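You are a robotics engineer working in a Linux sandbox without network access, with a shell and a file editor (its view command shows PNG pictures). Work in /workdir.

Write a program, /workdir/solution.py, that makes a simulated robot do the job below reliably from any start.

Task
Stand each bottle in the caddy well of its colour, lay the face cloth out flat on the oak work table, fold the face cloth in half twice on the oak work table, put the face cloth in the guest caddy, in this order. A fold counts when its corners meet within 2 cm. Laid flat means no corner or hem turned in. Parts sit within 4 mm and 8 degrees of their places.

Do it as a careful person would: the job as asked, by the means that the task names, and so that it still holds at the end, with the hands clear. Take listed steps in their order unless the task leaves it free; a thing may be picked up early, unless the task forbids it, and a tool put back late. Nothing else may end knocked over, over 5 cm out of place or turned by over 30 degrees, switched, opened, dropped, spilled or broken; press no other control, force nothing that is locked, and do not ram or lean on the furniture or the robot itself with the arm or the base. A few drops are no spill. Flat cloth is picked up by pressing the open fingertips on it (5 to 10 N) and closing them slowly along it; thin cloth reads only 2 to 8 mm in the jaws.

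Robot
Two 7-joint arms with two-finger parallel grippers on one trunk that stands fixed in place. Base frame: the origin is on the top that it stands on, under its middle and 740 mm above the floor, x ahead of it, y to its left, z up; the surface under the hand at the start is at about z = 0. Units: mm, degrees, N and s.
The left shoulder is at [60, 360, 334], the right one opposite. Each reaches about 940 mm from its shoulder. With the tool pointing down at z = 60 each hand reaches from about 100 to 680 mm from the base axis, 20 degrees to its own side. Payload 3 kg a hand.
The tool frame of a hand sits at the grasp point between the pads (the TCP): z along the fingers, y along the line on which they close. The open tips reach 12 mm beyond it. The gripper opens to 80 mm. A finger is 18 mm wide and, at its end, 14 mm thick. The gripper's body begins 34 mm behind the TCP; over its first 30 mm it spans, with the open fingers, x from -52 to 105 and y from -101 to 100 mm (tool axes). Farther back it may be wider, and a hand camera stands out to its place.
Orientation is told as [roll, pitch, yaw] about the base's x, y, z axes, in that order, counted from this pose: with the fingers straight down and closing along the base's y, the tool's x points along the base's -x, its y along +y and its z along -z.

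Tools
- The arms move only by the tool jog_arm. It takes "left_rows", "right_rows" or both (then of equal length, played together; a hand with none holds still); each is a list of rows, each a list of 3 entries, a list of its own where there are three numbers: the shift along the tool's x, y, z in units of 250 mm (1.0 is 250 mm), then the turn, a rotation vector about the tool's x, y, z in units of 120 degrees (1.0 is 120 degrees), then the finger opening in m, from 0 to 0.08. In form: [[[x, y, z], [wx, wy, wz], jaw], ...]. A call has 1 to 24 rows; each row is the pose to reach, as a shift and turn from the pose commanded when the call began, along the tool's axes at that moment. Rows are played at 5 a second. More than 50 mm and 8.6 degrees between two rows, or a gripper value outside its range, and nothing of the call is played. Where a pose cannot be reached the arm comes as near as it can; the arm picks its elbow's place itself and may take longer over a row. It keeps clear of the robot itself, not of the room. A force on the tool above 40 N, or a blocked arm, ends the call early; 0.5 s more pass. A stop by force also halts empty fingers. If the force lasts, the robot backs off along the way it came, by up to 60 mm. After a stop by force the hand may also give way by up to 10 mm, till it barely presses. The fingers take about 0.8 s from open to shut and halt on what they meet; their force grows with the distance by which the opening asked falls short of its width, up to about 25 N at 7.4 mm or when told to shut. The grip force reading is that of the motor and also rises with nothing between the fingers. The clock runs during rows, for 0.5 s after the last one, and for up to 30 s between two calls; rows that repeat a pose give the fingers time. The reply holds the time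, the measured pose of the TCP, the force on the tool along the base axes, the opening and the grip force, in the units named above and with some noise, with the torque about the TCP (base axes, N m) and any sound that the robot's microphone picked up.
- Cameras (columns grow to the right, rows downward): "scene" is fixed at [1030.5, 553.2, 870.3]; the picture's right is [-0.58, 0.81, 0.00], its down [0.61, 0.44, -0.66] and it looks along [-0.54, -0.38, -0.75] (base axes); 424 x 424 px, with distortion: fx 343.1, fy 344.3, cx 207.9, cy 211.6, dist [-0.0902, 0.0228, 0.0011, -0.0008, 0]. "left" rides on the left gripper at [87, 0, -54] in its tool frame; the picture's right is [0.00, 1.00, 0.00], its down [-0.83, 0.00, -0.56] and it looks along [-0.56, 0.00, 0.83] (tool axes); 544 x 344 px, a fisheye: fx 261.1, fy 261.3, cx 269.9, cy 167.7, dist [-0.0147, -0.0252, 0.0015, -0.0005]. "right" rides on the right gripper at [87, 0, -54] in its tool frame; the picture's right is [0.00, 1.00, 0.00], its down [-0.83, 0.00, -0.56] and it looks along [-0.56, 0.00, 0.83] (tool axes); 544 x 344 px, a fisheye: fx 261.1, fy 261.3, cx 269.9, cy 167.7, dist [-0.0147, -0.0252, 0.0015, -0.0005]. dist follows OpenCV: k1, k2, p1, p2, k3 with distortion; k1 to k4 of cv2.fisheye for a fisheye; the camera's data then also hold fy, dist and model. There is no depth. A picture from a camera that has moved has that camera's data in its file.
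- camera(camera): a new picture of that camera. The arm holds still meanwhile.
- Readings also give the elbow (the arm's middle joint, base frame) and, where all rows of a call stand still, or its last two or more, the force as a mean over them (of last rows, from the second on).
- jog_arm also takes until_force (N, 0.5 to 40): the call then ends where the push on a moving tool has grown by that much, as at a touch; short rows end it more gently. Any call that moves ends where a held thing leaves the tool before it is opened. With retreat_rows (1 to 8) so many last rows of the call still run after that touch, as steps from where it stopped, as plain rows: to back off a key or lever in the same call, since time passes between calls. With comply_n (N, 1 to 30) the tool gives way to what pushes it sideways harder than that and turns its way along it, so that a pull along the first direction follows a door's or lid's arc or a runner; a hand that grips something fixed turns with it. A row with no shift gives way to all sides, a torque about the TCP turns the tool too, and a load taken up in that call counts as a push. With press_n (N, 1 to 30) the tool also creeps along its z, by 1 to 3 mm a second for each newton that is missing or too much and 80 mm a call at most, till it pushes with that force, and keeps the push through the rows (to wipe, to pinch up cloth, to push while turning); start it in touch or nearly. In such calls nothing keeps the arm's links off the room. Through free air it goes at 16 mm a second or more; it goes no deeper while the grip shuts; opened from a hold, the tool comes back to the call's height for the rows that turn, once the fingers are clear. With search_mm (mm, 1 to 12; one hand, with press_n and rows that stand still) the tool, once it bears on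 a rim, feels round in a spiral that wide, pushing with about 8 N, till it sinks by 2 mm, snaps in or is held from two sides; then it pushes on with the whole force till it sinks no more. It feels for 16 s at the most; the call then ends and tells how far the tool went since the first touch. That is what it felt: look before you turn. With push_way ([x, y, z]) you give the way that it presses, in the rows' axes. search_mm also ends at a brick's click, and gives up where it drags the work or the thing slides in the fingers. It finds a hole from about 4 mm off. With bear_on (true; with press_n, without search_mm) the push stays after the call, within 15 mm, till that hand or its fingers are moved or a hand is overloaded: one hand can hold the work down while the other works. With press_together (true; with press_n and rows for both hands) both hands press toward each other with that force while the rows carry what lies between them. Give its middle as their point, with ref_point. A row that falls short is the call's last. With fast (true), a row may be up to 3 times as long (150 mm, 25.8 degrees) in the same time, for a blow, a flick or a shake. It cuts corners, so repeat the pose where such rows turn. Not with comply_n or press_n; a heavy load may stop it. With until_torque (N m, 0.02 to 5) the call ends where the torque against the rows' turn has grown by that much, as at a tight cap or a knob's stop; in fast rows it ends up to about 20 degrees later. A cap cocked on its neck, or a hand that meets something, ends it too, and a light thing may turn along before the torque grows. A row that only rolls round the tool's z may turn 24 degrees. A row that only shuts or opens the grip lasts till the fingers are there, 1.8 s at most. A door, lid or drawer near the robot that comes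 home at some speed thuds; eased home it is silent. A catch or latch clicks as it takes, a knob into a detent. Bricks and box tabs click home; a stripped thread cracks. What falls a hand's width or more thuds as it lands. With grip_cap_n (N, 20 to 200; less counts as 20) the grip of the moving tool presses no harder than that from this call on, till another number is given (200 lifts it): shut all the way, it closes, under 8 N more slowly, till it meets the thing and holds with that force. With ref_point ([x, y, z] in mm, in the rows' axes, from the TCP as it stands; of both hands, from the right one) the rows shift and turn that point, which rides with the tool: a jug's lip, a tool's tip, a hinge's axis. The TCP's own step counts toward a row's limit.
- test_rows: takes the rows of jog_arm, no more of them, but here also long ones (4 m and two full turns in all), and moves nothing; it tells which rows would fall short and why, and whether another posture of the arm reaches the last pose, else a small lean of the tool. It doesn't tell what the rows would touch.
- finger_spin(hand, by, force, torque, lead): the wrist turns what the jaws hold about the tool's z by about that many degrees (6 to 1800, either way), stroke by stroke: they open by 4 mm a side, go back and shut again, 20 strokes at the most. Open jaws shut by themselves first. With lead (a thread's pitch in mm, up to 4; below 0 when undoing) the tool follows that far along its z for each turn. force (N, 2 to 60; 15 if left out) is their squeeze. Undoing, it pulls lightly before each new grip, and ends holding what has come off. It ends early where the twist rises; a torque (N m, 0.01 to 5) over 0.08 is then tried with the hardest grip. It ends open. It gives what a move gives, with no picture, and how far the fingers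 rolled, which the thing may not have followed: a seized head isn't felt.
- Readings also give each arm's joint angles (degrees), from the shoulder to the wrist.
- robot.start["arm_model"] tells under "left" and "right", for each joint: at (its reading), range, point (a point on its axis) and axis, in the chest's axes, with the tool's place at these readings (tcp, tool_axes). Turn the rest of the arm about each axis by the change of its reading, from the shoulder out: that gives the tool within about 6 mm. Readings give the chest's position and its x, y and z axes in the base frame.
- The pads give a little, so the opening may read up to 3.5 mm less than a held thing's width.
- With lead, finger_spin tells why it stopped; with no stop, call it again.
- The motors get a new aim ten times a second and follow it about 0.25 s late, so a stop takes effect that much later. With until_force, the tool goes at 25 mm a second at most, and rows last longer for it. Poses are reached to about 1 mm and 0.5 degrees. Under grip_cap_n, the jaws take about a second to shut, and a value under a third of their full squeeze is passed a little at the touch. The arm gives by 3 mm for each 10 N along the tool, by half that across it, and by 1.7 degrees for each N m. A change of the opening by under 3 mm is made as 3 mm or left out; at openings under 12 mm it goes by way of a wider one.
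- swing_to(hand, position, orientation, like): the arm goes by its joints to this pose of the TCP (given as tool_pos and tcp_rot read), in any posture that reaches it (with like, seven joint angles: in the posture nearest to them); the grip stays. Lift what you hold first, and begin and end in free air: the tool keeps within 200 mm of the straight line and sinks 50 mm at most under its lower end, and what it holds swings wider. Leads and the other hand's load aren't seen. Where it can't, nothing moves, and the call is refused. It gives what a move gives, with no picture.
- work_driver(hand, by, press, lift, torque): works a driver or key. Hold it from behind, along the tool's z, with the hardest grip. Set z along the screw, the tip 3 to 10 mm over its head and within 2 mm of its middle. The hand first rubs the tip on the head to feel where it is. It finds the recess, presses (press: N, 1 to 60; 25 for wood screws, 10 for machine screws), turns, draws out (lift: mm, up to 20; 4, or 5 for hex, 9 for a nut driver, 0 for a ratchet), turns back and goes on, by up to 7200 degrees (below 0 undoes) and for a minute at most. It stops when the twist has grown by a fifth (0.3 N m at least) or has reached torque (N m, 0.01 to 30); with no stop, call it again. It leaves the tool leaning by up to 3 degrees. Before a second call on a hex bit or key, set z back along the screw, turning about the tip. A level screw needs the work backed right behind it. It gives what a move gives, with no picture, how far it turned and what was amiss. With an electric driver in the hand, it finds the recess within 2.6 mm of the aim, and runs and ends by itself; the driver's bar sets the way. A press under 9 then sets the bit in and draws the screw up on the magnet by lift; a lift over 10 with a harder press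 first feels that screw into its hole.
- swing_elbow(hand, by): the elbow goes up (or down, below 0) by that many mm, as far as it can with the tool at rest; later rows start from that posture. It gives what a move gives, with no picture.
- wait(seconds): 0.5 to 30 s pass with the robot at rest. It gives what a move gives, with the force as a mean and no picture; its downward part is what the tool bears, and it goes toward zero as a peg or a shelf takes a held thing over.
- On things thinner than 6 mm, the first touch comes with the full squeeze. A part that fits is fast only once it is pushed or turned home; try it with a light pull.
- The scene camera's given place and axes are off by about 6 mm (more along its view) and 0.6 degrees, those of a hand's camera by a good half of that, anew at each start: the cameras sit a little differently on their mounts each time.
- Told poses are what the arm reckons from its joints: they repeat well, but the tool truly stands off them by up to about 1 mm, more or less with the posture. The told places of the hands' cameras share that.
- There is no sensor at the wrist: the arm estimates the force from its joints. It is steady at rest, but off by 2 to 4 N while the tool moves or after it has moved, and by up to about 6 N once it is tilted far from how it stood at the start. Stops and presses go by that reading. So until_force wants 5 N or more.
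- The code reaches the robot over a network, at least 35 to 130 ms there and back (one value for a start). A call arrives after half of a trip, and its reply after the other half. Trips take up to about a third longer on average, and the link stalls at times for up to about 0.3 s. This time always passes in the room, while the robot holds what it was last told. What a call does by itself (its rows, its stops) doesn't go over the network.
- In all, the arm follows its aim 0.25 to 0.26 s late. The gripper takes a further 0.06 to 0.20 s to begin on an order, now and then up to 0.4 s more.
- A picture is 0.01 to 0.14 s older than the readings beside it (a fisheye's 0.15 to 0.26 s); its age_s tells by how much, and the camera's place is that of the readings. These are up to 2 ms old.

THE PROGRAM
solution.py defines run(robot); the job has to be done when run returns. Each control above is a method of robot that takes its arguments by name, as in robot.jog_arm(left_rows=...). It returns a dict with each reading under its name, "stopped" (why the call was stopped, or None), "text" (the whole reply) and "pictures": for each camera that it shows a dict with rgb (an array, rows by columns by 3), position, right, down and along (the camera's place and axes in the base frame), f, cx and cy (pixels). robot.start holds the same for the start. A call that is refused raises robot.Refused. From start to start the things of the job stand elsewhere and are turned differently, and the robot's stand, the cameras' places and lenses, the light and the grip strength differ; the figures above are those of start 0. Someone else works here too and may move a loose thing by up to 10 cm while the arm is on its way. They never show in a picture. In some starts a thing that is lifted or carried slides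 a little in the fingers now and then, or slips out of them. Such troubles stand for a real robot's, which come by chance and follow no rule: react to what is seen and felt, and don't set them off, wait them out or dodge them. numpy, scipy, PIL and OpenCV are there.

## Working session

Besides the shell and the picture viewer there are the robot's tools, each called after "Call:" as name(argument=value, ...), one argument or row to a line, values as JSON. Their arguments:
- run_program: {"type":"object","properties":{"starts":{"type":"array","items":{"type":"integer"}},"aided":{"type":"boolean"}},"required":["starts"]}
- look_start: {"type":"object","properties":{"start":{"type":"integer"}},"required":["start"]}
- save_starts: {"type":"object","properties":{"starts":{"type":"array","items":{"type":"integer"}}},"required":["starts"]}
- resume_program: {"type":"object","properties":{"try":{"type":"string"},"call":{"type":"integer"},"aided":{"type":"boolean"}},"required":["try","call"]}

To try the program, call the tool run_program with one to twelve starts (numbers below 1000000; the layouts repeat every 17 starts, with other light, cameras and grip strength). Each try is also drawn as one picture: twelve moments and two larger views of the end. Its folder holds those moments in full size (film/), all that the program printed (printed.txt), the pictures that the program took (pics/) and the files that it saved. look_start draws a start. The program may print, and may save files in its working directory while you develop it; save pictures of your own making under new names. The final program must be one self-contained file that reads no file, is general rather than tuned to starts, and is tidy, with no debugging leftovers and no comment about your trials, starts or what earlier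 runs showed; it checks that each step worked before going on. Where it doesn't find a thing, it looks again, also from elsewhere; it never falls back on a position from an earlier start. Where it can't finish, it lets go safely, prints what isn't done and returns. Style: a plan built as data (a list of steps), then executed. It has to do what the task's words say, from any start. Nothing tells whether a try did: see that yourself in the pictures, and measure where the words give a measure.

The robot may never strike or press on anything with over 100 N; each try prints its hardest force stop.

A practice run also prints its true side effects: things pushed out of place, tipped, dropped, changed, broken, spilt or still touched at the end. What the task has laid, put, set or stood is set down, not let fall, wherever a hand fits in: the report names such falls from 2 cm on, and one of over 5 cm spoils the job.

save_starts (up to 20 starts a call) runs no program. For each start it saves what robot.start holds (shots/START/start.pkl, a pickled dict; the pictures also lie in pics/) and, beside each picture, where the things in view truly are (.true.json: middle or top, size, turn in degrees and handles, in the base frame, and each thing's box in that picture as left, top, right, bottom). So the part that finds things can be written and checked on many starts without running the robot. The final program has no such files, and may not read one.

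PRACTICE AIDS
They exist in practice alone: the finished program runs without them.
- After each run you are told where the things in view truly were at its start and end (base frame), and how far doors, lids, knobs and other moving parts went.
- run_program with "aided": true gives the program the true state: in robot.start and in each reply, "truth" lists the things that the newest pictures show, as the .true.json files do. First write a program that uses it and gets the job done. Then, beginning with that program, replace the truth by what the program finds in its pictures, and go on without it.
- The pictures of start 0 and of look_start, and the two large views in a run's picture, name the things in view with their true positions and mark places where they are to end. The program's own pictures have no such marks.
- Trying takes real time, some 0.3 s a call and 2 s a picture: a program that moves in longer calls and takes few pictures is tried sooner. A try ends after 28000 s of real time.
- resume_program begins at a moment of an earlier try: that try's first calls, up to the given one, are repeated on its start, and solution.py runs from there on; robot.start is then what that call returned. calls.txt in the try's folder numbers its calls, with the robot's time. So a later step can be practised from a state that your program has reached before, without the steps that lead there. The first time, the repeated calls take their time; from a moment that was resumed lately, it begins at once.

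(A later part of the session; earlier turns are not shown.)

View /tmp/a.png

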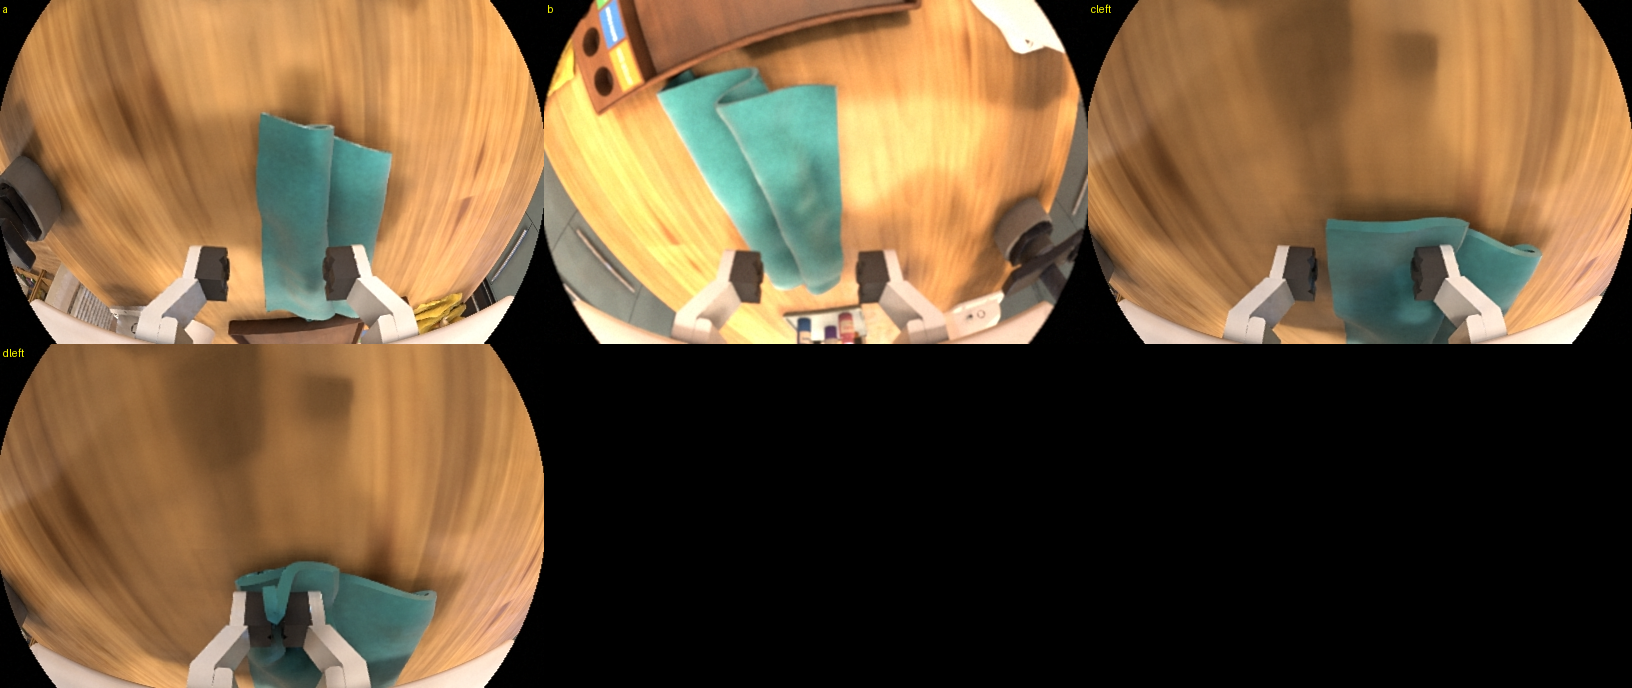

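```bash
cd /workdir/dev; cat > cam0.py <<'EOF'
import numpy as np, cv2, pickle, json, glob
class View:
    def __init__(s, pic):
        s.rgb = pic['rgb']; s.C = np.array(pic['position'], float)
        R = np.array([pic['right'], pic['down'], pic['along']], float)
        u, _, vt = np.linalg.svd(R); s.R = u @ vt
        s.f = np.array([pic['f'], pic['fy']]); s.c = np.array([pic['cx'], pic['cy']]); s.k = np.array(pic['dist']); s.model = pic['model']
    def project(s, P):
        q = (np.asarray(P, float) - s.C) @ s.R.T
        k = s.k
        if s.model == 'fisheye':
            r = np.hypot(q[..., 0], q[..., 1]) + 1e-9
            t = np.arctan2(r, q[..., 2]); t2 = np.minimum(t, 1.35) ** 2
            d = t * (1 + t2 * (k[0] + t2 * (k[1] + t2 * (k[2] + t2 * k[3])))) / r
            return q[..., :2] * d[..., None] * s.f + s.c
        x, y = q[..., 0] / q[..., 2], q[..., 1] / q[..., 2]; r2 = x * x + y * y
        g = 1 + r2 * (k[0] + r2 * (k[1] + r2 * k[4]))
        return np.stack([x * g + 2 * k[2] * x * y + k[3] * (r2 + 2 * x * x), y * g + k[2] * (r2 + 2 * y * y) + 2 * k[3] * x * y], -1) * s.f + s.c
    def ortho(s, x0, x1, y0, y1, z, res=1.0):
        X, Y = np.meshgrid(np.arange(x0, x1, res), np.arange(y0, y1, res), indexing='ij')
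        uv = s.project(np.stack([X, Y, np.full_like(X, z)], -1)).astype(np.float32)
        return cv2.remap(s.rgb, uv[..., 0], uv[..., 1], cv2.INTER_CUBIC)
def load(run, tag):
    d = sorted(glob.glob(f'/workdir/runs/{run}*'))[-1]
    pic, tr = pickle.load(open(f'{d}/{tag}.pkl', 'rb'))
    return View(pic), tr
def save(im, name='/tmp/a.png'): cv2.imwrite(name, np.ascontiguousarray(im[:, :, ::-1]))
EOF
python3 -c "
from cam0 import *
V=[load('003',t)[0] for t in 'agh']
ims=[v.ortho(430,560,-500,-250,28,0.33) for v in V]
for im in ims:
    for x in range(440,560,10): im[int((x-430)/.33),::6]=(255,255,255)
    for y in range(-500,-250,10): im[::6,int((y+500)/.33)]=(255,255,255)
# plane sweep on shirt
zs=np.arange(0,125,3.)
cost=[]
for z in zs:
    o=[cv2.GaussianBlur(v.ortho(520,760,-560,-280,z,1.).astype(np.float32).mean(2),(0,0),1.) for v in V]
    o=[(a-cv2.GaussianBlur(a,(0,0),8)) for a in o]
    o=[a/np.sqrt(cv2.GaussianBlur(a*a,(0,0),8)+4) for a in o]
    cost.append(cv2.GaussianBlur(o[0]*o[1]+o[0]*o[2]+o[1]*o[2],(0,0),7))
H=zs[np.argmax(cost,0)]
np.set_printoptions(linewidth=200)
print('y',np.arange(-560,-280,14))
for i in range(0,200,10): print(520+i,H[i,::14].astype(int))
save(np.vstack(ims))
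"
```

```text
y [-560 -546 -532 -518 -504 -490 -476 -462 -448 -434 -420 -406 -392 -378 -364 -350 -336 -322 -308 -294]
520 [ 0  0 96 69 42 21 24 99 51 51 18 90 90 90 24 21 21 24 24 24]
530 [ 0  0 39 42 42 21 21 21 15 54 18 90 90 90  9 21 21 21 24 24]
540 [  0 114  33 123  39 117 105 123  12  12  30  33   3  24  24  99   0   0  42  78]
550 [108   0  33 111   0 117 105   3  12  15  27  24   3  24  18  15   0   0   0  42]
560 [  0   0   0   0   0 120 120  15  12  15  48  21  21  15  15  15   3   0   0   0]
570 [  9   0  93  27  90 117 120  18  30  51  48  39  36  15  18  18   3   3   0   6]
580 [  0 114  21  27  84 117 114  18  63  51  51  39  75  30  24  18 114 111 111   0]
590 [123 114  15  27   9  75  99  39  63  66  81  81  75  27  27  21  18 105 105 105]
600 [ 72 111 114   3 102  96  96  39  72  75  84  81  84  27  27  24  24 102 102  99]
610 [ 78  78  42   3 108  93  36  39  81  81  87   0  90  27  27  27  24  99 111  93]
620 [ 15  39  42  45 108 120   0  57  81  90 105 102  96  96  30  27  24  63   0 108]
630 [ 33  36   0  69 108 120   0 117  87  96 105 114 102  96  39  27  24  21   0   0]
640 [ 33  84   3  75   0  36   0 108  93  96 108 111  12  36  75   0   9   9   0   0]
650 [ 93  81  51  75   0  54  57  93  93  99 105 108   9  99  75  84   0   9   0  12]
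660 [120 123  93  75  36  54  57  72  96  99  99 102  99  96  90  21  12   6   3   3]
670 [123 123  90 114  51  54  54  69  36  96  96  99  96  93  90  90   9   6   0   0]
680 [  0   6  84  45  51  51  51  30  33  90  93  93  93  90  90  87 105  60  78   0]
690 [ 0  6 57 42 48 45 45 33 30 87 90 90 90 90 87 30  6 54  0  0]
700 [  3  15  18 114 117  42  30  33   6  57  84  87  87  42 108  24   0   0   0   0]
710 [12 18 18  0  0 36  0 78 81 57 81 81 84 39 39 96  0 21 18 21]
```

View /tmp/a.png

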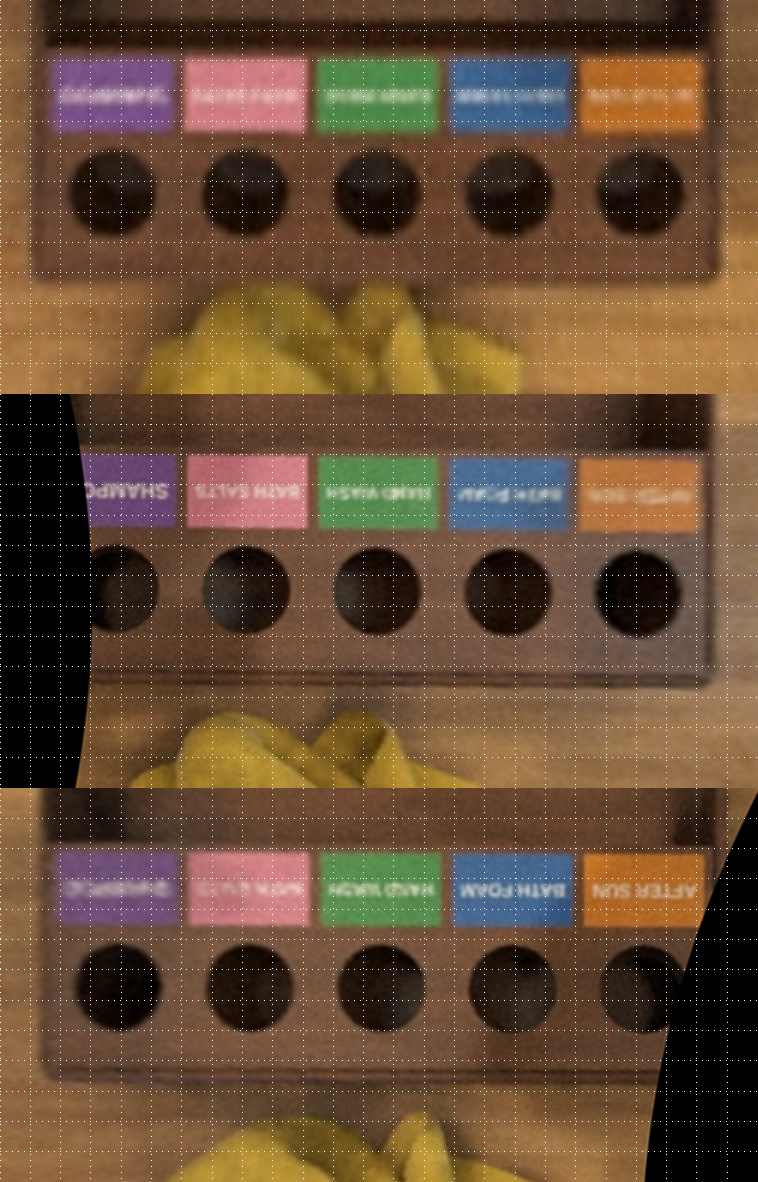

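Call:
save_starts(
  starts=[17,18,19,20,21,22,23,24,25,26,27,28,29,30,31,32,33,34,35,36],
)

```text
shots/17: start.pkl, pics/000_scene.true.json, pics/000_right.true.json, pics/000_left.true.json
shots/18: start.pkl, pics/000_scene.true.json, pics/000_right.true.json, pics/000_left.true.json
shots/19: start.pkl, pics/000_scene.true.json, pics/000_right.true.json, pics/000_left.true.json
shots/20: start.pkl, pics/000_scene.true.json, pics/000_right.true.json, pics/000_left.true.json
shots/21: start.pkl, pics/000_scene.true.json, pics/000_right.true.json, pics/000_left.true.json
shots/22: start.pkl, pics/000_scene.true.json, pics/000_right.true.json, pics/000_left.true.json
shots/23: start.pkl, pics/000_scene.true.json, pics/000_right.true.json, pics/000_left.true.json
shots/24: start.pkl, pics/000_scene.true.json, pics/000_right.true.json, pics/000_left.true.json
shots/25: start.pkl, pics/000_scene.true.json, pics/000_right.true.json, pics/000_left.true.json
shots/26: start.pkl, pics/000_scene.true.json, pics/000_right.true.json, pics/000_left.true.json
shots/27: start.pkl, pics/000_scene.true.json, pics/000_right.true.json, pics/000_left.true.json
shots/28: start.pkl, pics/000_scene.true.json, pics/000_right.true.json, pics/000_left.true.json
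shots/29: start.pkl, pics/000_scene.true.json, pics/000_right.true.json, pics/000_left.true.json
shots/30: start.pkl, pics/000_scene.true.json, pics/000_right.true.json, pics/000_left.true.json
shots/31: start.pkl, pics/000_scene.true.json, pics/000_right.true.json, pics/000_left.true.json
shots/32: start.pkl, pics/000_scene.true.json, pics/000_right.true.json, pics/000_left.true.json
shots/33: start.pkl, pics/000_scene.true.json, pics/000_right.true.json, pics/000_left.true.json
shots/34: start.pkl, pics/000_scene.true.json, pics/000_right.true.json, pics/000_left.true.json
shots/35: start.pkl, pics/000_scene.true.json, pics/000_right.true.json, pics/000_left.true.json
shots/36: start.pkl, pics/000_scene.true.json, pics/000_right.true.json, pics/000_left.true.json
```

```bash
cd /workdir; python3 -c "
from PIL import Image, ImageDraw
import pickle
W=Image.new('RGB',(218*8,138*10))
k=0
for s in range(37):
    d=pickle.load(open(f'shots/{s}/start.pkl','rb'))
    for c in ('left','right'):
        im=Image.fromarray(d['pictures'][c]['rgb']).resize((218,138),Image.LANCZOS)
        ImageDraw.Draw(im).text((2,2),str(s)+c[0])
        W.paste(im,((k%8)*218,(k//8)*138)); k+=1
W.save('/tmp/a.png')
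"
```

```text
(no output)
```

View /tmp/a.png

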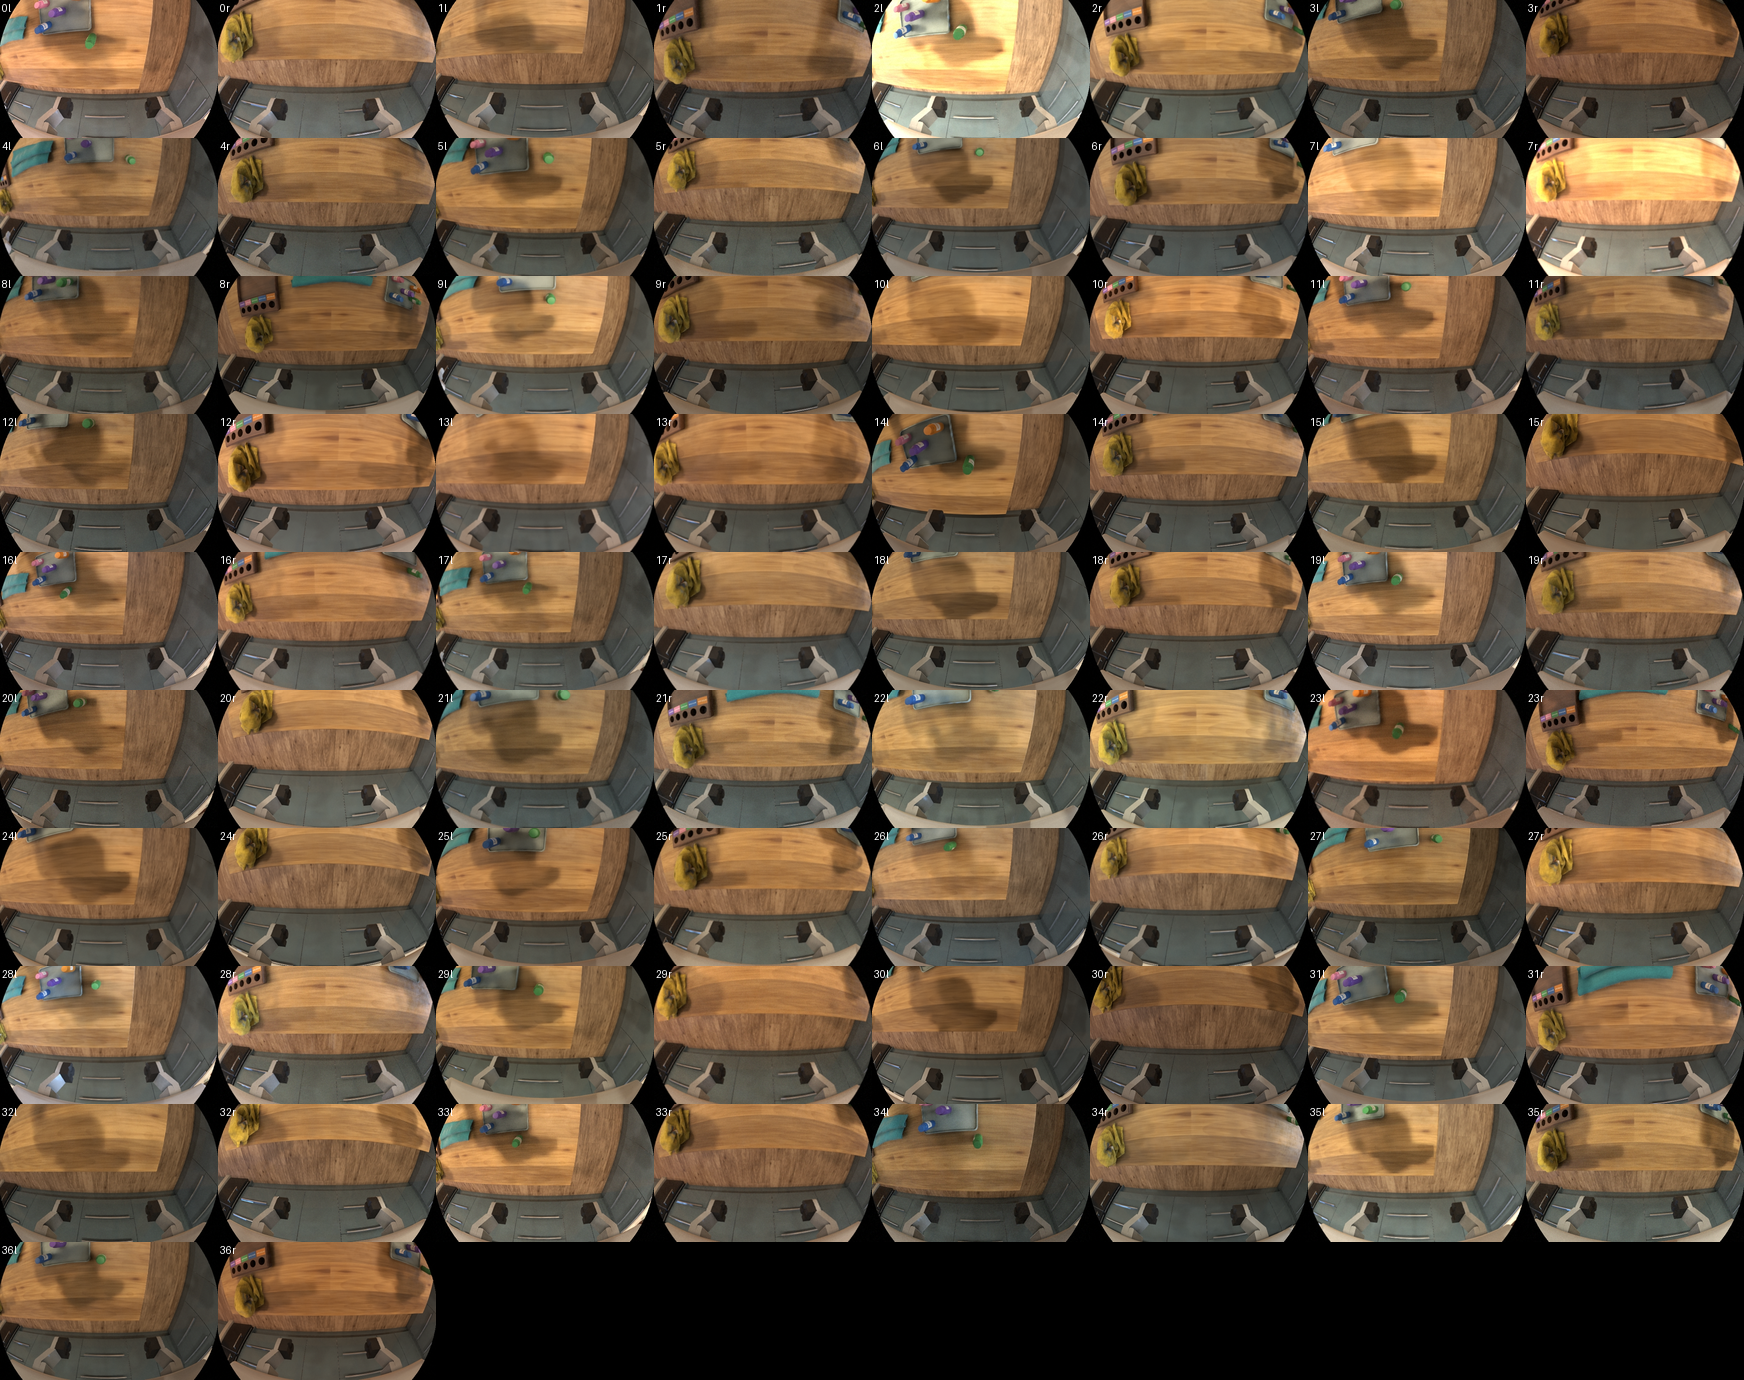

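```bash
cd /workdir/dev; cat > core0.py <<'EOF'
import math
import numpy as np
import cv2
from scipy.spatial.transform import Rotation

HANDS = ("left", "right")
SHOULDER = {"left": np.array([60.0, 360.0, 334.0]), "right": np.array([60.0, -360.0, 334.0])}
DOWN = np.diag([-1.0, 1.0, -1.0])

def pose(xy, z, yaw=0.0, pitch=0.0, roll=0.0):
    return np.array([xy[0], xy[1], z, roll, pitch, yaw], float)

def axes(p):
    return Rotation.from_euler("xyz", p[3:], degrees=True).as_matrix() @ DOWN

class Rig:
    def __init__(self, robot):
        self.robot = robot
        self.state = dict(robot.start)
        self.jaw = {h: float(self.state[h + "_width"]) for h in HANDS}

    def call(self, name, **args):
        reply = getattr(self.robot, name)(**args)
        self.state.update(reply)
        return reply

    def pose(self, hand):
        return np.array([*self.state[hand + "_tool_pos"], *self.state[hand + "_tcp_rot"]], float)

    def width(self, hand):
        return self.state[hand + "_width"]

    def play(self, tracks, **options):
        """tracks: {hand: [(pose, jaw), ...]}"""
        total = len(next(iter(tracks.values())))
        for first in range(0, total, 24):
            args = {}
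            for hand, track in tracks.items():
                here = self.pose(hand)
                frame = axes(here)
                part = track[first:first + 24]
                args[hand + "_rows"] = [
                    [(frame.T @ (p[:3] - here[:3]) / 250).tolist(),
                     (Rotation.from_matrix(frame.T @ axes(p)).as_rotvec(degrees=True) / 120).tolist(),
                     float(jaw) / 1000] for p, jaw in part]
                self.jaw[hand] = part[-1][1]
            reply = self.call("jog_arm", **args, **options)
            if reply["stopped"]:
                return False
            if first + 24 < total and any(np.linalg.norm(self.pose(h)[:3] - t[first + 23][0][:3]) > 4 for h, t in tracks.items()):
                return False
        return True

    def move(self, goals, jaw=None, step=44.0, rest=0, **options):
        """goals: {hand: pose or [poses]}"""
        legs = {h: [self.pose(h)] + list(np.atleast_2d(g)) for h, g in goals.items()}
        tracks = {h: [] for h in goals}
        for k in range(1, len(next(iter(legs.values())))):
            n = max(max(math.ceil(np.linalg.norm(w[k][:3] - w[k - 1][:3]) / step),
                        math.ceil(np.linalg.norm(w[k][3:] - w[k - 1][3:]) / 7.6), 1) for w in legs.values())
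            for h, w in legs.items():
                j = self.jaw[h] if jaw is None else jaw
                tracks[h] += [(w[k - 1] + (w[k] - w[k - 1]) * i / n, j) for i in range(1, n + 1)]
        return self.play({h: t + t[-1:] * rest for h, t in tracks.items()}, **options)
EOF
cat > devlog.py <<'EOF'
import pickle as _pk, time as _tm
_T0 = _tm.time()
def truth(rig, name):
    out = {}
    for t in rig.state.get('truth') or []:
        if t['name'] == name: out.update(t)
    return out
def snap(rig, cam, tag):
    rep = rig.call('camera', camera=cam)
    pic = rep['pictures'][cam]
    _pk.dump((pic, rep.get('truth')), open(f'{tag}.pkl', 'wb'))
    cv2.imwrite(f'my_{tag}.png', pic['rgb'][:, :, ::-1])
    return pic
def show(rig, h, tag=''):
    s = rig.state
    print(tag, 't', s['t'], 'wall %.0f' % (_tm.time() - _T0), h, s[h + '_tool_pos'], s[h + '_tcp_rot'], 'F', s[h + '_force'], 'w', s[h + '_width'], s[h + '_finger_force'], 'q', [round(q) for q in s[h + '_joint angles']], s['stopped'] or '')
def showcloth(rig, tag=''):
    t = truth(rig, 'face cloth')
    if t: print(tag, 'cloth', [[int(v) for v in c] for c in t['own_corners']], 'top', t['top_z'], 'open', t['lies_open'])
EOF
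cat > e3.py <<'EOF'
NAMES = dict(orange='after sun', blue='bath foam', green='hand wash', pink='bath salts', purple='shampoo')
def run(robot):
    r = Rig(robot)
    print('wall', _tm.time())
    r.move({'left': pose((420, 300), 300, 0, 20), 'right': pose((420, -330), 300, 0, 20)})
    show(r, 'left'); show(r, 'right')
    snap(r, 'right', 'sr'); cad = np.array(truth(r, 'guest caddy')['top'][:2])
    snap(r, 'left', 'sl')
    B = {c: np.array(truth(r, n + ' bottle')['centre']) for c, n in NAMES.items()}
    w = cad + [155, 0]
    r.move({'right': pose(w, 130, 0, 10), 'left': pose(B['green'], 125, 0)})
    snap(r, 'right', 'c0'); snap(r, 'left', 'lgreen')
    r.move({'right': pose(w + [-10, 10], 150, -80, 20), 'left': pose(B['orange'], 125, 0)})
    snap(r, 'right', 'c1'); snap(r, 'left', 'lorange')
    r.move({'right': pose(w + [0, -10], 150, 90, 20), 'left': pose((400, 560), 330, 0)})
    snap(r, 'right', 'c2')
    r.move({'right': pose(w + [0, 44], 105, 90, 0)})
    snap(r, 'right', 'c3'); show(r, 'right')
    for c in ('blue', 'pink', 'purple', 'orange'):
        if np.hypot(*(B[c][:2] - [60, -360])) < 780:
            r.move({'right': pose(B[c], 112, 90)}, jaw=56)
            snap(r, 'right', 'r' + c); show(r, 'right', c)
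    print('wall', _tm.time())
EOF
cat core0.py devlog.py e3.py > ../solution.py
```

```text
(no output)
```

Call:
run_program(
  starts=[2,7,23,30],
  aided=true,
)

```text
start 2: the program ran to its end; ended at 20 s after 21 calls; force stops 0; side effects: none; picture: runs/006_start2/film.png
truly, at the start (base frame, mm): after sun bottle middle [377.0, 324.0, 44.0], turned -103.0 degrees; bath foam bottle middle [455.0, 202.0, 44.0], turned -94.0 degrees; hand wash bottle middle [481.0, 394.0, 39.0], turned -160.0 degrees; bath salts bottle middle [375.0, 204.0, 37.0], turned -76.0 degrees; shampoo bottle middle [416.0, 263.0, 44.0], turned -67.0 degrees; face cloth middle [364.0, -104.0, 14.0], its own corners [[428.0, 6.0, 3.0], [347.0, 65.0, 3.0], [267.0, -209.0, 11.0], [363.0, -264.0, 36.0]], 42% lying open; oak work table top [353.0, -50.0, 0.0], turned -90.0 degrees; guest caddy top [340.0, -375.0, 5.0], turned -90.0 degrees; toiletries tray middle [416.0, 263.0, 6.0], turned -91.0 degrees; guest caddy middle [378.0, -375.0, 14.0], turned -90.0 degrees; yellow t-shirt middle [641.0, -421.0, 32.0], its own corners (two of the hem, then the upper outer ends) [[562.0, -426.0, 1.0], [634.0, -417.0, 1.0], [690.0, -519.0, 1.0], [586.0, -344.0, 1.0]], the middle of its top edge [725.0, -443.0, 5.0], 20% lying open
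truly, at the end (base frame, mm): after sun bottle middle [377.0, 324.0, 44.0], turned -103.0 degrees; bath foam bottle middle [455.0, 202.0, 44.0], turned -94.0 degrees; hand wash bottle middle [481.0, 394.0, 39.0], turned -160.0 degrees; bath salts bottle middle [375.0, 204.0, 37.0], turned -76.0 degrees; shampoo bottle middle [416.0, 263.0, 44.0], turned -67.0 degrees; face cloth middle [364.0, -104.0, 14.0], its own corners [[428.0, 6.0, 3.0], [347.0, 65.0, 3.0], [267.0, -209.0, 11.0], [363.0, -264.0, 36.0]], 42% lying open; oak work table top [353.0, -50.0, 0.0], turned -90.0 degrees; guest caddy top [340.0, -375.0, 5.0], turned -90.0 degrees; toiletries tray middle [416.0, 263.0, 6.0], turned -91.0 degrees
wall 1798394454.6214087
 t 2.0 wall 3 left [419.5, 299.3, 300.3] [0.0, 20.0, 0.2] F [0.5, 0.2, 1.5] w 79.9 0.0 q [-3, -18, 10, 140, 6, 78, 5] 
 t 2.0 wall 3 right [419.5, -329.7, 300.3] [0.2, 19.8, 0.1] F [-0.4, -1.3, 0.1] w 79.9 0.1 q [12, -18, -8, 141, 0, 77, 5] 
 t 13.2 wall 32 right [496.3, -331.6, 104.6] [-0.4, -0.1, 89.8] F [0.2, -0.7, 0.8] w 79.9 0.1 q [4, 8, -1, 150, 0, 22, -86] 
blue t 16.6 wall 39 right [454.9, 202.2, 111.5] [0.3, 0.1, 90.0] F [1.0, -1.0, 2.3] w 56.2 0.0 q [46, 40, 10, 94, -8, 47, -30] 
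pink t 17.7 wall 42 right [375.9, 203.6, 111.6] [-0.3, -0.2, 89.8] F [-0.8, -2.1, 1.3] w 56.2 0.0 q [52, 34, 9, 106, -8, 41, -24] 
purple t 18.8 wall 45 right [415.1, 263.0, 112.0] [0.3, 0.3, 90.3] F [-0.7, -1.2, 1.6] w 56.2 0.1 q [53, 45, 9, 84, -8, 51, -26] 
orange t 19.9 wall 48 right [378.2, 324.4, 111.7] [-0.2, 0.1, 89.8] F [0.7, 0.6, 0.6] w 56.2 0.1 q [59, 53, 9, 71, -9, 57, -20] 
wall 1798394502.7642477

start 7: the program crashed; ended at 0 s after 1 calls; force stops 0; side effects: none; picture: runs/006_start7/film.png
truly, at the start (base frame, mm): after sun bottle middle [313.0, 275.0, 44.0], turned -102.0 degrees; bath foam bottle middle [393.0, 155.0, 44.0], turned -93.0 degrees; hand wash bottle middle [385.0, 368.0, 39.0], turned 127.0 degrees; bath salts bottle middle [313.0, 155.0, 37.0], turned -75.0 degrees; shampoo bottle middle [353.0, 215.0, 44.0], turned -66.0 degrees; face cloth middle [338.0, -141.0, 12.0], its own corners [[389.0, -24.0, 3.0], [303.0, 26.0, 3.0], [252.0, -257.0, 10.0], [365.0, -306.0, 6.0]], 42% lying open; oak work table top [303.0, -100.0, 0.0], turned -90.0 degrees; guest caddy top [290.0, -425.0, 5.0], turned -90.0 degrees; toiletries tray middle [353.0, 215.0, 6.0], turned -90.0 degrees
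truly, at the end (base frame, mm): after sun bottle middle [313.0, 275.0, 44.0], turned -102.0 degrees; bath foam bottle middle [393.0, 155.0, 44.0], turned -93.0 degrees; hand wash bottle middle [385.0, 368.0, 39.0], turned 127.0 degrees; bath salts bottle middle [313.0, 155.0, 37.0], turned -75.0 degrees; shampoo bottle middle [353.0, 215.0, 44.0], turned -66.0 degrees; face cloth middle [338.0, -141.0, 12.0], its own corners [[389.0, -24.0, 3.0], [303.0, 26.0, 3.0], [252.0, -257.0, 10.0], [365.0, -306.0, 6.0]], 42% lying open; oak work table top [303.0, -100.0, 0.0], turned -90.0 degrees; guest caddy top [290.0, -425.0, 5.0], turned -90.0 degrees; toiletries tray middle [353.0, 215.0, 6.0], turned -90.0 degrees
wall 1798394455.307848
Traceback (most recent call last):
  File "solution.py", line 88, in run
    r.move({'left': pose((420, 300), 300, 0, 20), 'right': pose((420, -330), 300, 0, 20)})
    ~~~~~~^^^^^^^^^^^^^^^^^^^^^^^^^^^^^^^^^^^^^^^^^^^^^^^^^^^^^^^^^^^^^^^^^^^^^^^^^^^^^^^^
  File "solution.py", line 64, in move
    return self.play({h: t + t[-1:] * rest for h, t in tracks.items()}, **options)
           ~~~~~~~~~^^^^^^^^^^^^^^^^^^^^^^^^^^^^^^^^^^^^^^^^^^^^^^^^^^^^^^^^^^^^^^
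  File "solution.py", line 47, in play
    reply = self.call("jog_arm", **args, **options)
  File "solution.py", line 23, in call
    reply = getattr(self.robot, name)(**args)
Refused: 0.08009999999999999 is not a number from 0 to 0.08

start 23: the program ran to its end; ended at 22 s after 21 calls; force stops 0; side effects: none; picture: runs/006_start23/film.png
truly, at the start (base frame, mm): after sun bottle middle [363.0, 325.0, 44.0], turned -102.0 degrees; bath foam bottle middle [443.0, 205.0, 44.0], turned -93.0 degrees; hand wash bottle middle [492.0, 422.0, 39.0], turned -167.0 degrees; bath salts bottle middle [363.0, 205.0, 37.0], turned -75.0 degrees; shampoo bottle middle [403.0, 265.0, 44.0], turned -66.0 degrees; face cloth middle [376.0, -90.0, 12.0], its own corners [[428.0, 26.0, 3.0], [343.0, 78.0, 3.0], [289.0, -205.0, 10.0], [402.0, -256.0, 6.0]], 42% lying open; oak work table top [353.0, -50.0, 0.0], turned -90.0 degrees; guest caddy top [340.0, -375.0, 5.0], turned -90.0 degrees; toiletries tray middle [403.0, 265.0, 6.0], turned -90.0 degrees; guest caddy middle [378.0, -375.0, 14.0], turned -90.0 degrees
truly, at the end (base frame, mm): after sun bottle middle [363.0, 325.0, 44.0], turned -102.0 degrees; bath foam bottle middle [443.0, 205.0, 44.0], turned -93.0 degrees; hand wash bottle middle [492.0, 422.0, 39.0], turned -167.0 degrees; bath salts bottle middle [363.0, 205.0, 37.0], turned -75.0 degrees; shampoo bottle middle [403.0, 265.0, 44.0], turned -66.0 degrees; face cloth middle [376.0, -90.0, 12.0], its own corners [[428.0, 26.0, 3.0], [343.0, 78.0, 3.0], [289.0, -205.0, 10.0], [402.0, -256.0, 6.0]], 42% lying open; oak work table top [353.0, -50.0, 0.0], turned -90.0 degrees; guest caddy top [340.0, -375.0, 5.0], turned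 -90.0 degrees; toiletries tray middle [403.0, 265.0, 6.0], turned -90.0 degrees
wall 1798394457.0207973
 t 2.0 wall 3 left [419.4, 299.9, 299.8] [0.4, 19.9, 0.3] F [-0.9, 1.5, 1.2] w 80.0 0.0 q [-6, -18, 14, 140, 6, 78, 4] 
 t 2.0 wall 3 right [419.8, -330.1, 300.8] [0.3, 19.9, -0.1] F [0.8, -3.5, 0.5] w 80.0 0.1 q [14, -18, -10, 140, -1, 78, 6] 
 t 14.4 wall 30 right [495.3, -331.7, 105.5] [-0.1, 0.1, 90.0] F [0.0, 0.6, -0.5] w 80.0 0.0 q [6, 8, -2, 150, 0, 22, -87] 
blue t 17.8 wall 37 right [442.8, 204.9, 112.1] [-0.1, 0.3, 90.0] F [0.6, -0.9, -1.0] w 56.0 0.0 q [49, 39, 8, 95, -7, 46, -30] 
pink t 19.1 wall 40 right [362.8, 204.8, 112.2] [-0.1, -0.5, 90.0] F [-1.8, -2.3, -1.0] w 56.0 0.0 q [53, 33, 9, 107, -7, 40, -24] 
purple t 20.5 wall 43 right [402.5, 265.7, 112.0] [0.2, -0.1, 90.0] F [0.2, -1.2, -2.5] w 56.0 0.1 q [54, 44, 9, 86, -8, 50, -24] 
orange t 21.6 wall 46 right [363.4, 324.0, 111.8] [-0.2, 0.3, 89.9] F [0.6, -1.4, -2.5] w 56.0 0.1 q [60, 52, 9, 73, -9, 56, -20] 
wall 1798394503.4451437

start 30: the program crashed; ended at 0 s after 1 calls; force stops 0; side effects: none; picture: runs/006_start30/film.png
truly, at the start (base frame, mm): after sun bottle middle [303.0, 277.0, 44.0], turned -84.0 degrees; bath foam bottle middle [415.0, 186.0, 44.0], turned -75.0 degrees; hand wash bottle middle [357.0, 299.0, 44.0], turned 132.0 degrees; bath salts bottle middle [339.0, 162.0, 37.0], turned -57.0 degrees; shampoo bottle middle [359.0, 232.0, 44.0], turned -48.0 degrees; face cloth middle [356.0, -128.0, 12.0], its own corners [[411.0, -14.0, 3.0], [327.0, 40.0, 3.0], [266.0, -241.0, 10.0], [384.0, -296.0, 3.0]], 43% lying open; oak work table top [303.0, -100.0, 0.0], turned -90.0 degrees; guest caddy top [290.0, -425.0, 5.0], turned -90.0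 degrees; toiletries tray middle [359.0, 232.0, 6.0], turned -72.0 degrees
truly, at the end (base frame, mm): after sun bottle middle [303.0, 277.0, 44.0], turned -84.0 degrees; bath foam bottle middle [415.0, 186.0, 44.0], turned -75.0 degrees; hand wash bottle middle [357.0, 299.0, 44.0], turned 132.0 degrees; bath salts bottle middle [339.0, 162.0, 37.0], turned -57.0 degrees; shampoo bottle middle [359.0, 232.0, 44.0], turned -48.0 degrees; face cloth middle [356.0, -128.0, 12.0], its own corners [[411.0, -14.0, 3.0], [327.0, 40.0, 3.0], [266.0, -241.0, 10.0], [384.0, -296.0, 3.0]], 43% lying open; oak work table top [303.0, -100.0, 0.0], turned -90.0 degrees; guest caddy top [290.0, -425.0, 5.0], turned -90.0 degrees; toiletries tray middle [359.0, 232.0, 6.0], turned -72.0 degrees
wall 1798394456.521176
Traceback (most recent call last):
  File "solution.py", line 88, in run
    r.move({'left': pose((420, 300), 300, 0, 20), 'right': pose((420, -330), 300, 0, 20)})
    ~~~~~~^^^^^^^^^^^^^^^^^^^^^^^^^^^^^^^^^^^^^^^^^^^^^^^^^^^^^^^^^^^^^^^^^^^^^^^^^^^^^^^^
  File "solution.py", line 64, in move
    return self.play({h: t + t[-1:] * rest for h, t in tracks.items()}, **options)
           ~~~~~~~~~^^^^^^^^^^^^^^^^^^^^^^^^^^^^^^^^^^^^^^^^^^^^^^^^^^^^^^^^^^^^^^
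  File "solution.py", line 47, in play
    reply = self.call("jog_arm", **args, **options)
  File "solution.py", line 23, in call
    reply = getattr(self.robot, name)(**args)
Refused: 0.08009999999999999 is not a number from 0 to 0.08
```

```bash
cd /workdir; grep -h "^wall" runs/00[5-8]*/printed.txt; cat runs/005*/printed.txt
```

```text
wall 1798394454.6214087
wall 1798394502.7642477
wall 1798394457.0207973
wall 1798394503.4451437
wall 1798394456.521176
wall 1798394455.307848cat: 'runs/005*/printed.txt': No such file or directory
```

```bash
cd /workdir/dev; sed -i 's/float(jaw) \/ 1000\]/min(max(float(jaw), 0.0), 80.0) \/ 1000]/' core0.py; sed -i "s/    print('wall', _tm.time())/    print('wall', _tm.time())/; s/; show(r, 'right', c)//; s/show(r, 'left'); show(r, 'right')/pass/; s/; show(r, 'right')//" e3.py; cat core0.py devlog.py e3.py > ../solution.py
```

```text
(no output)
```

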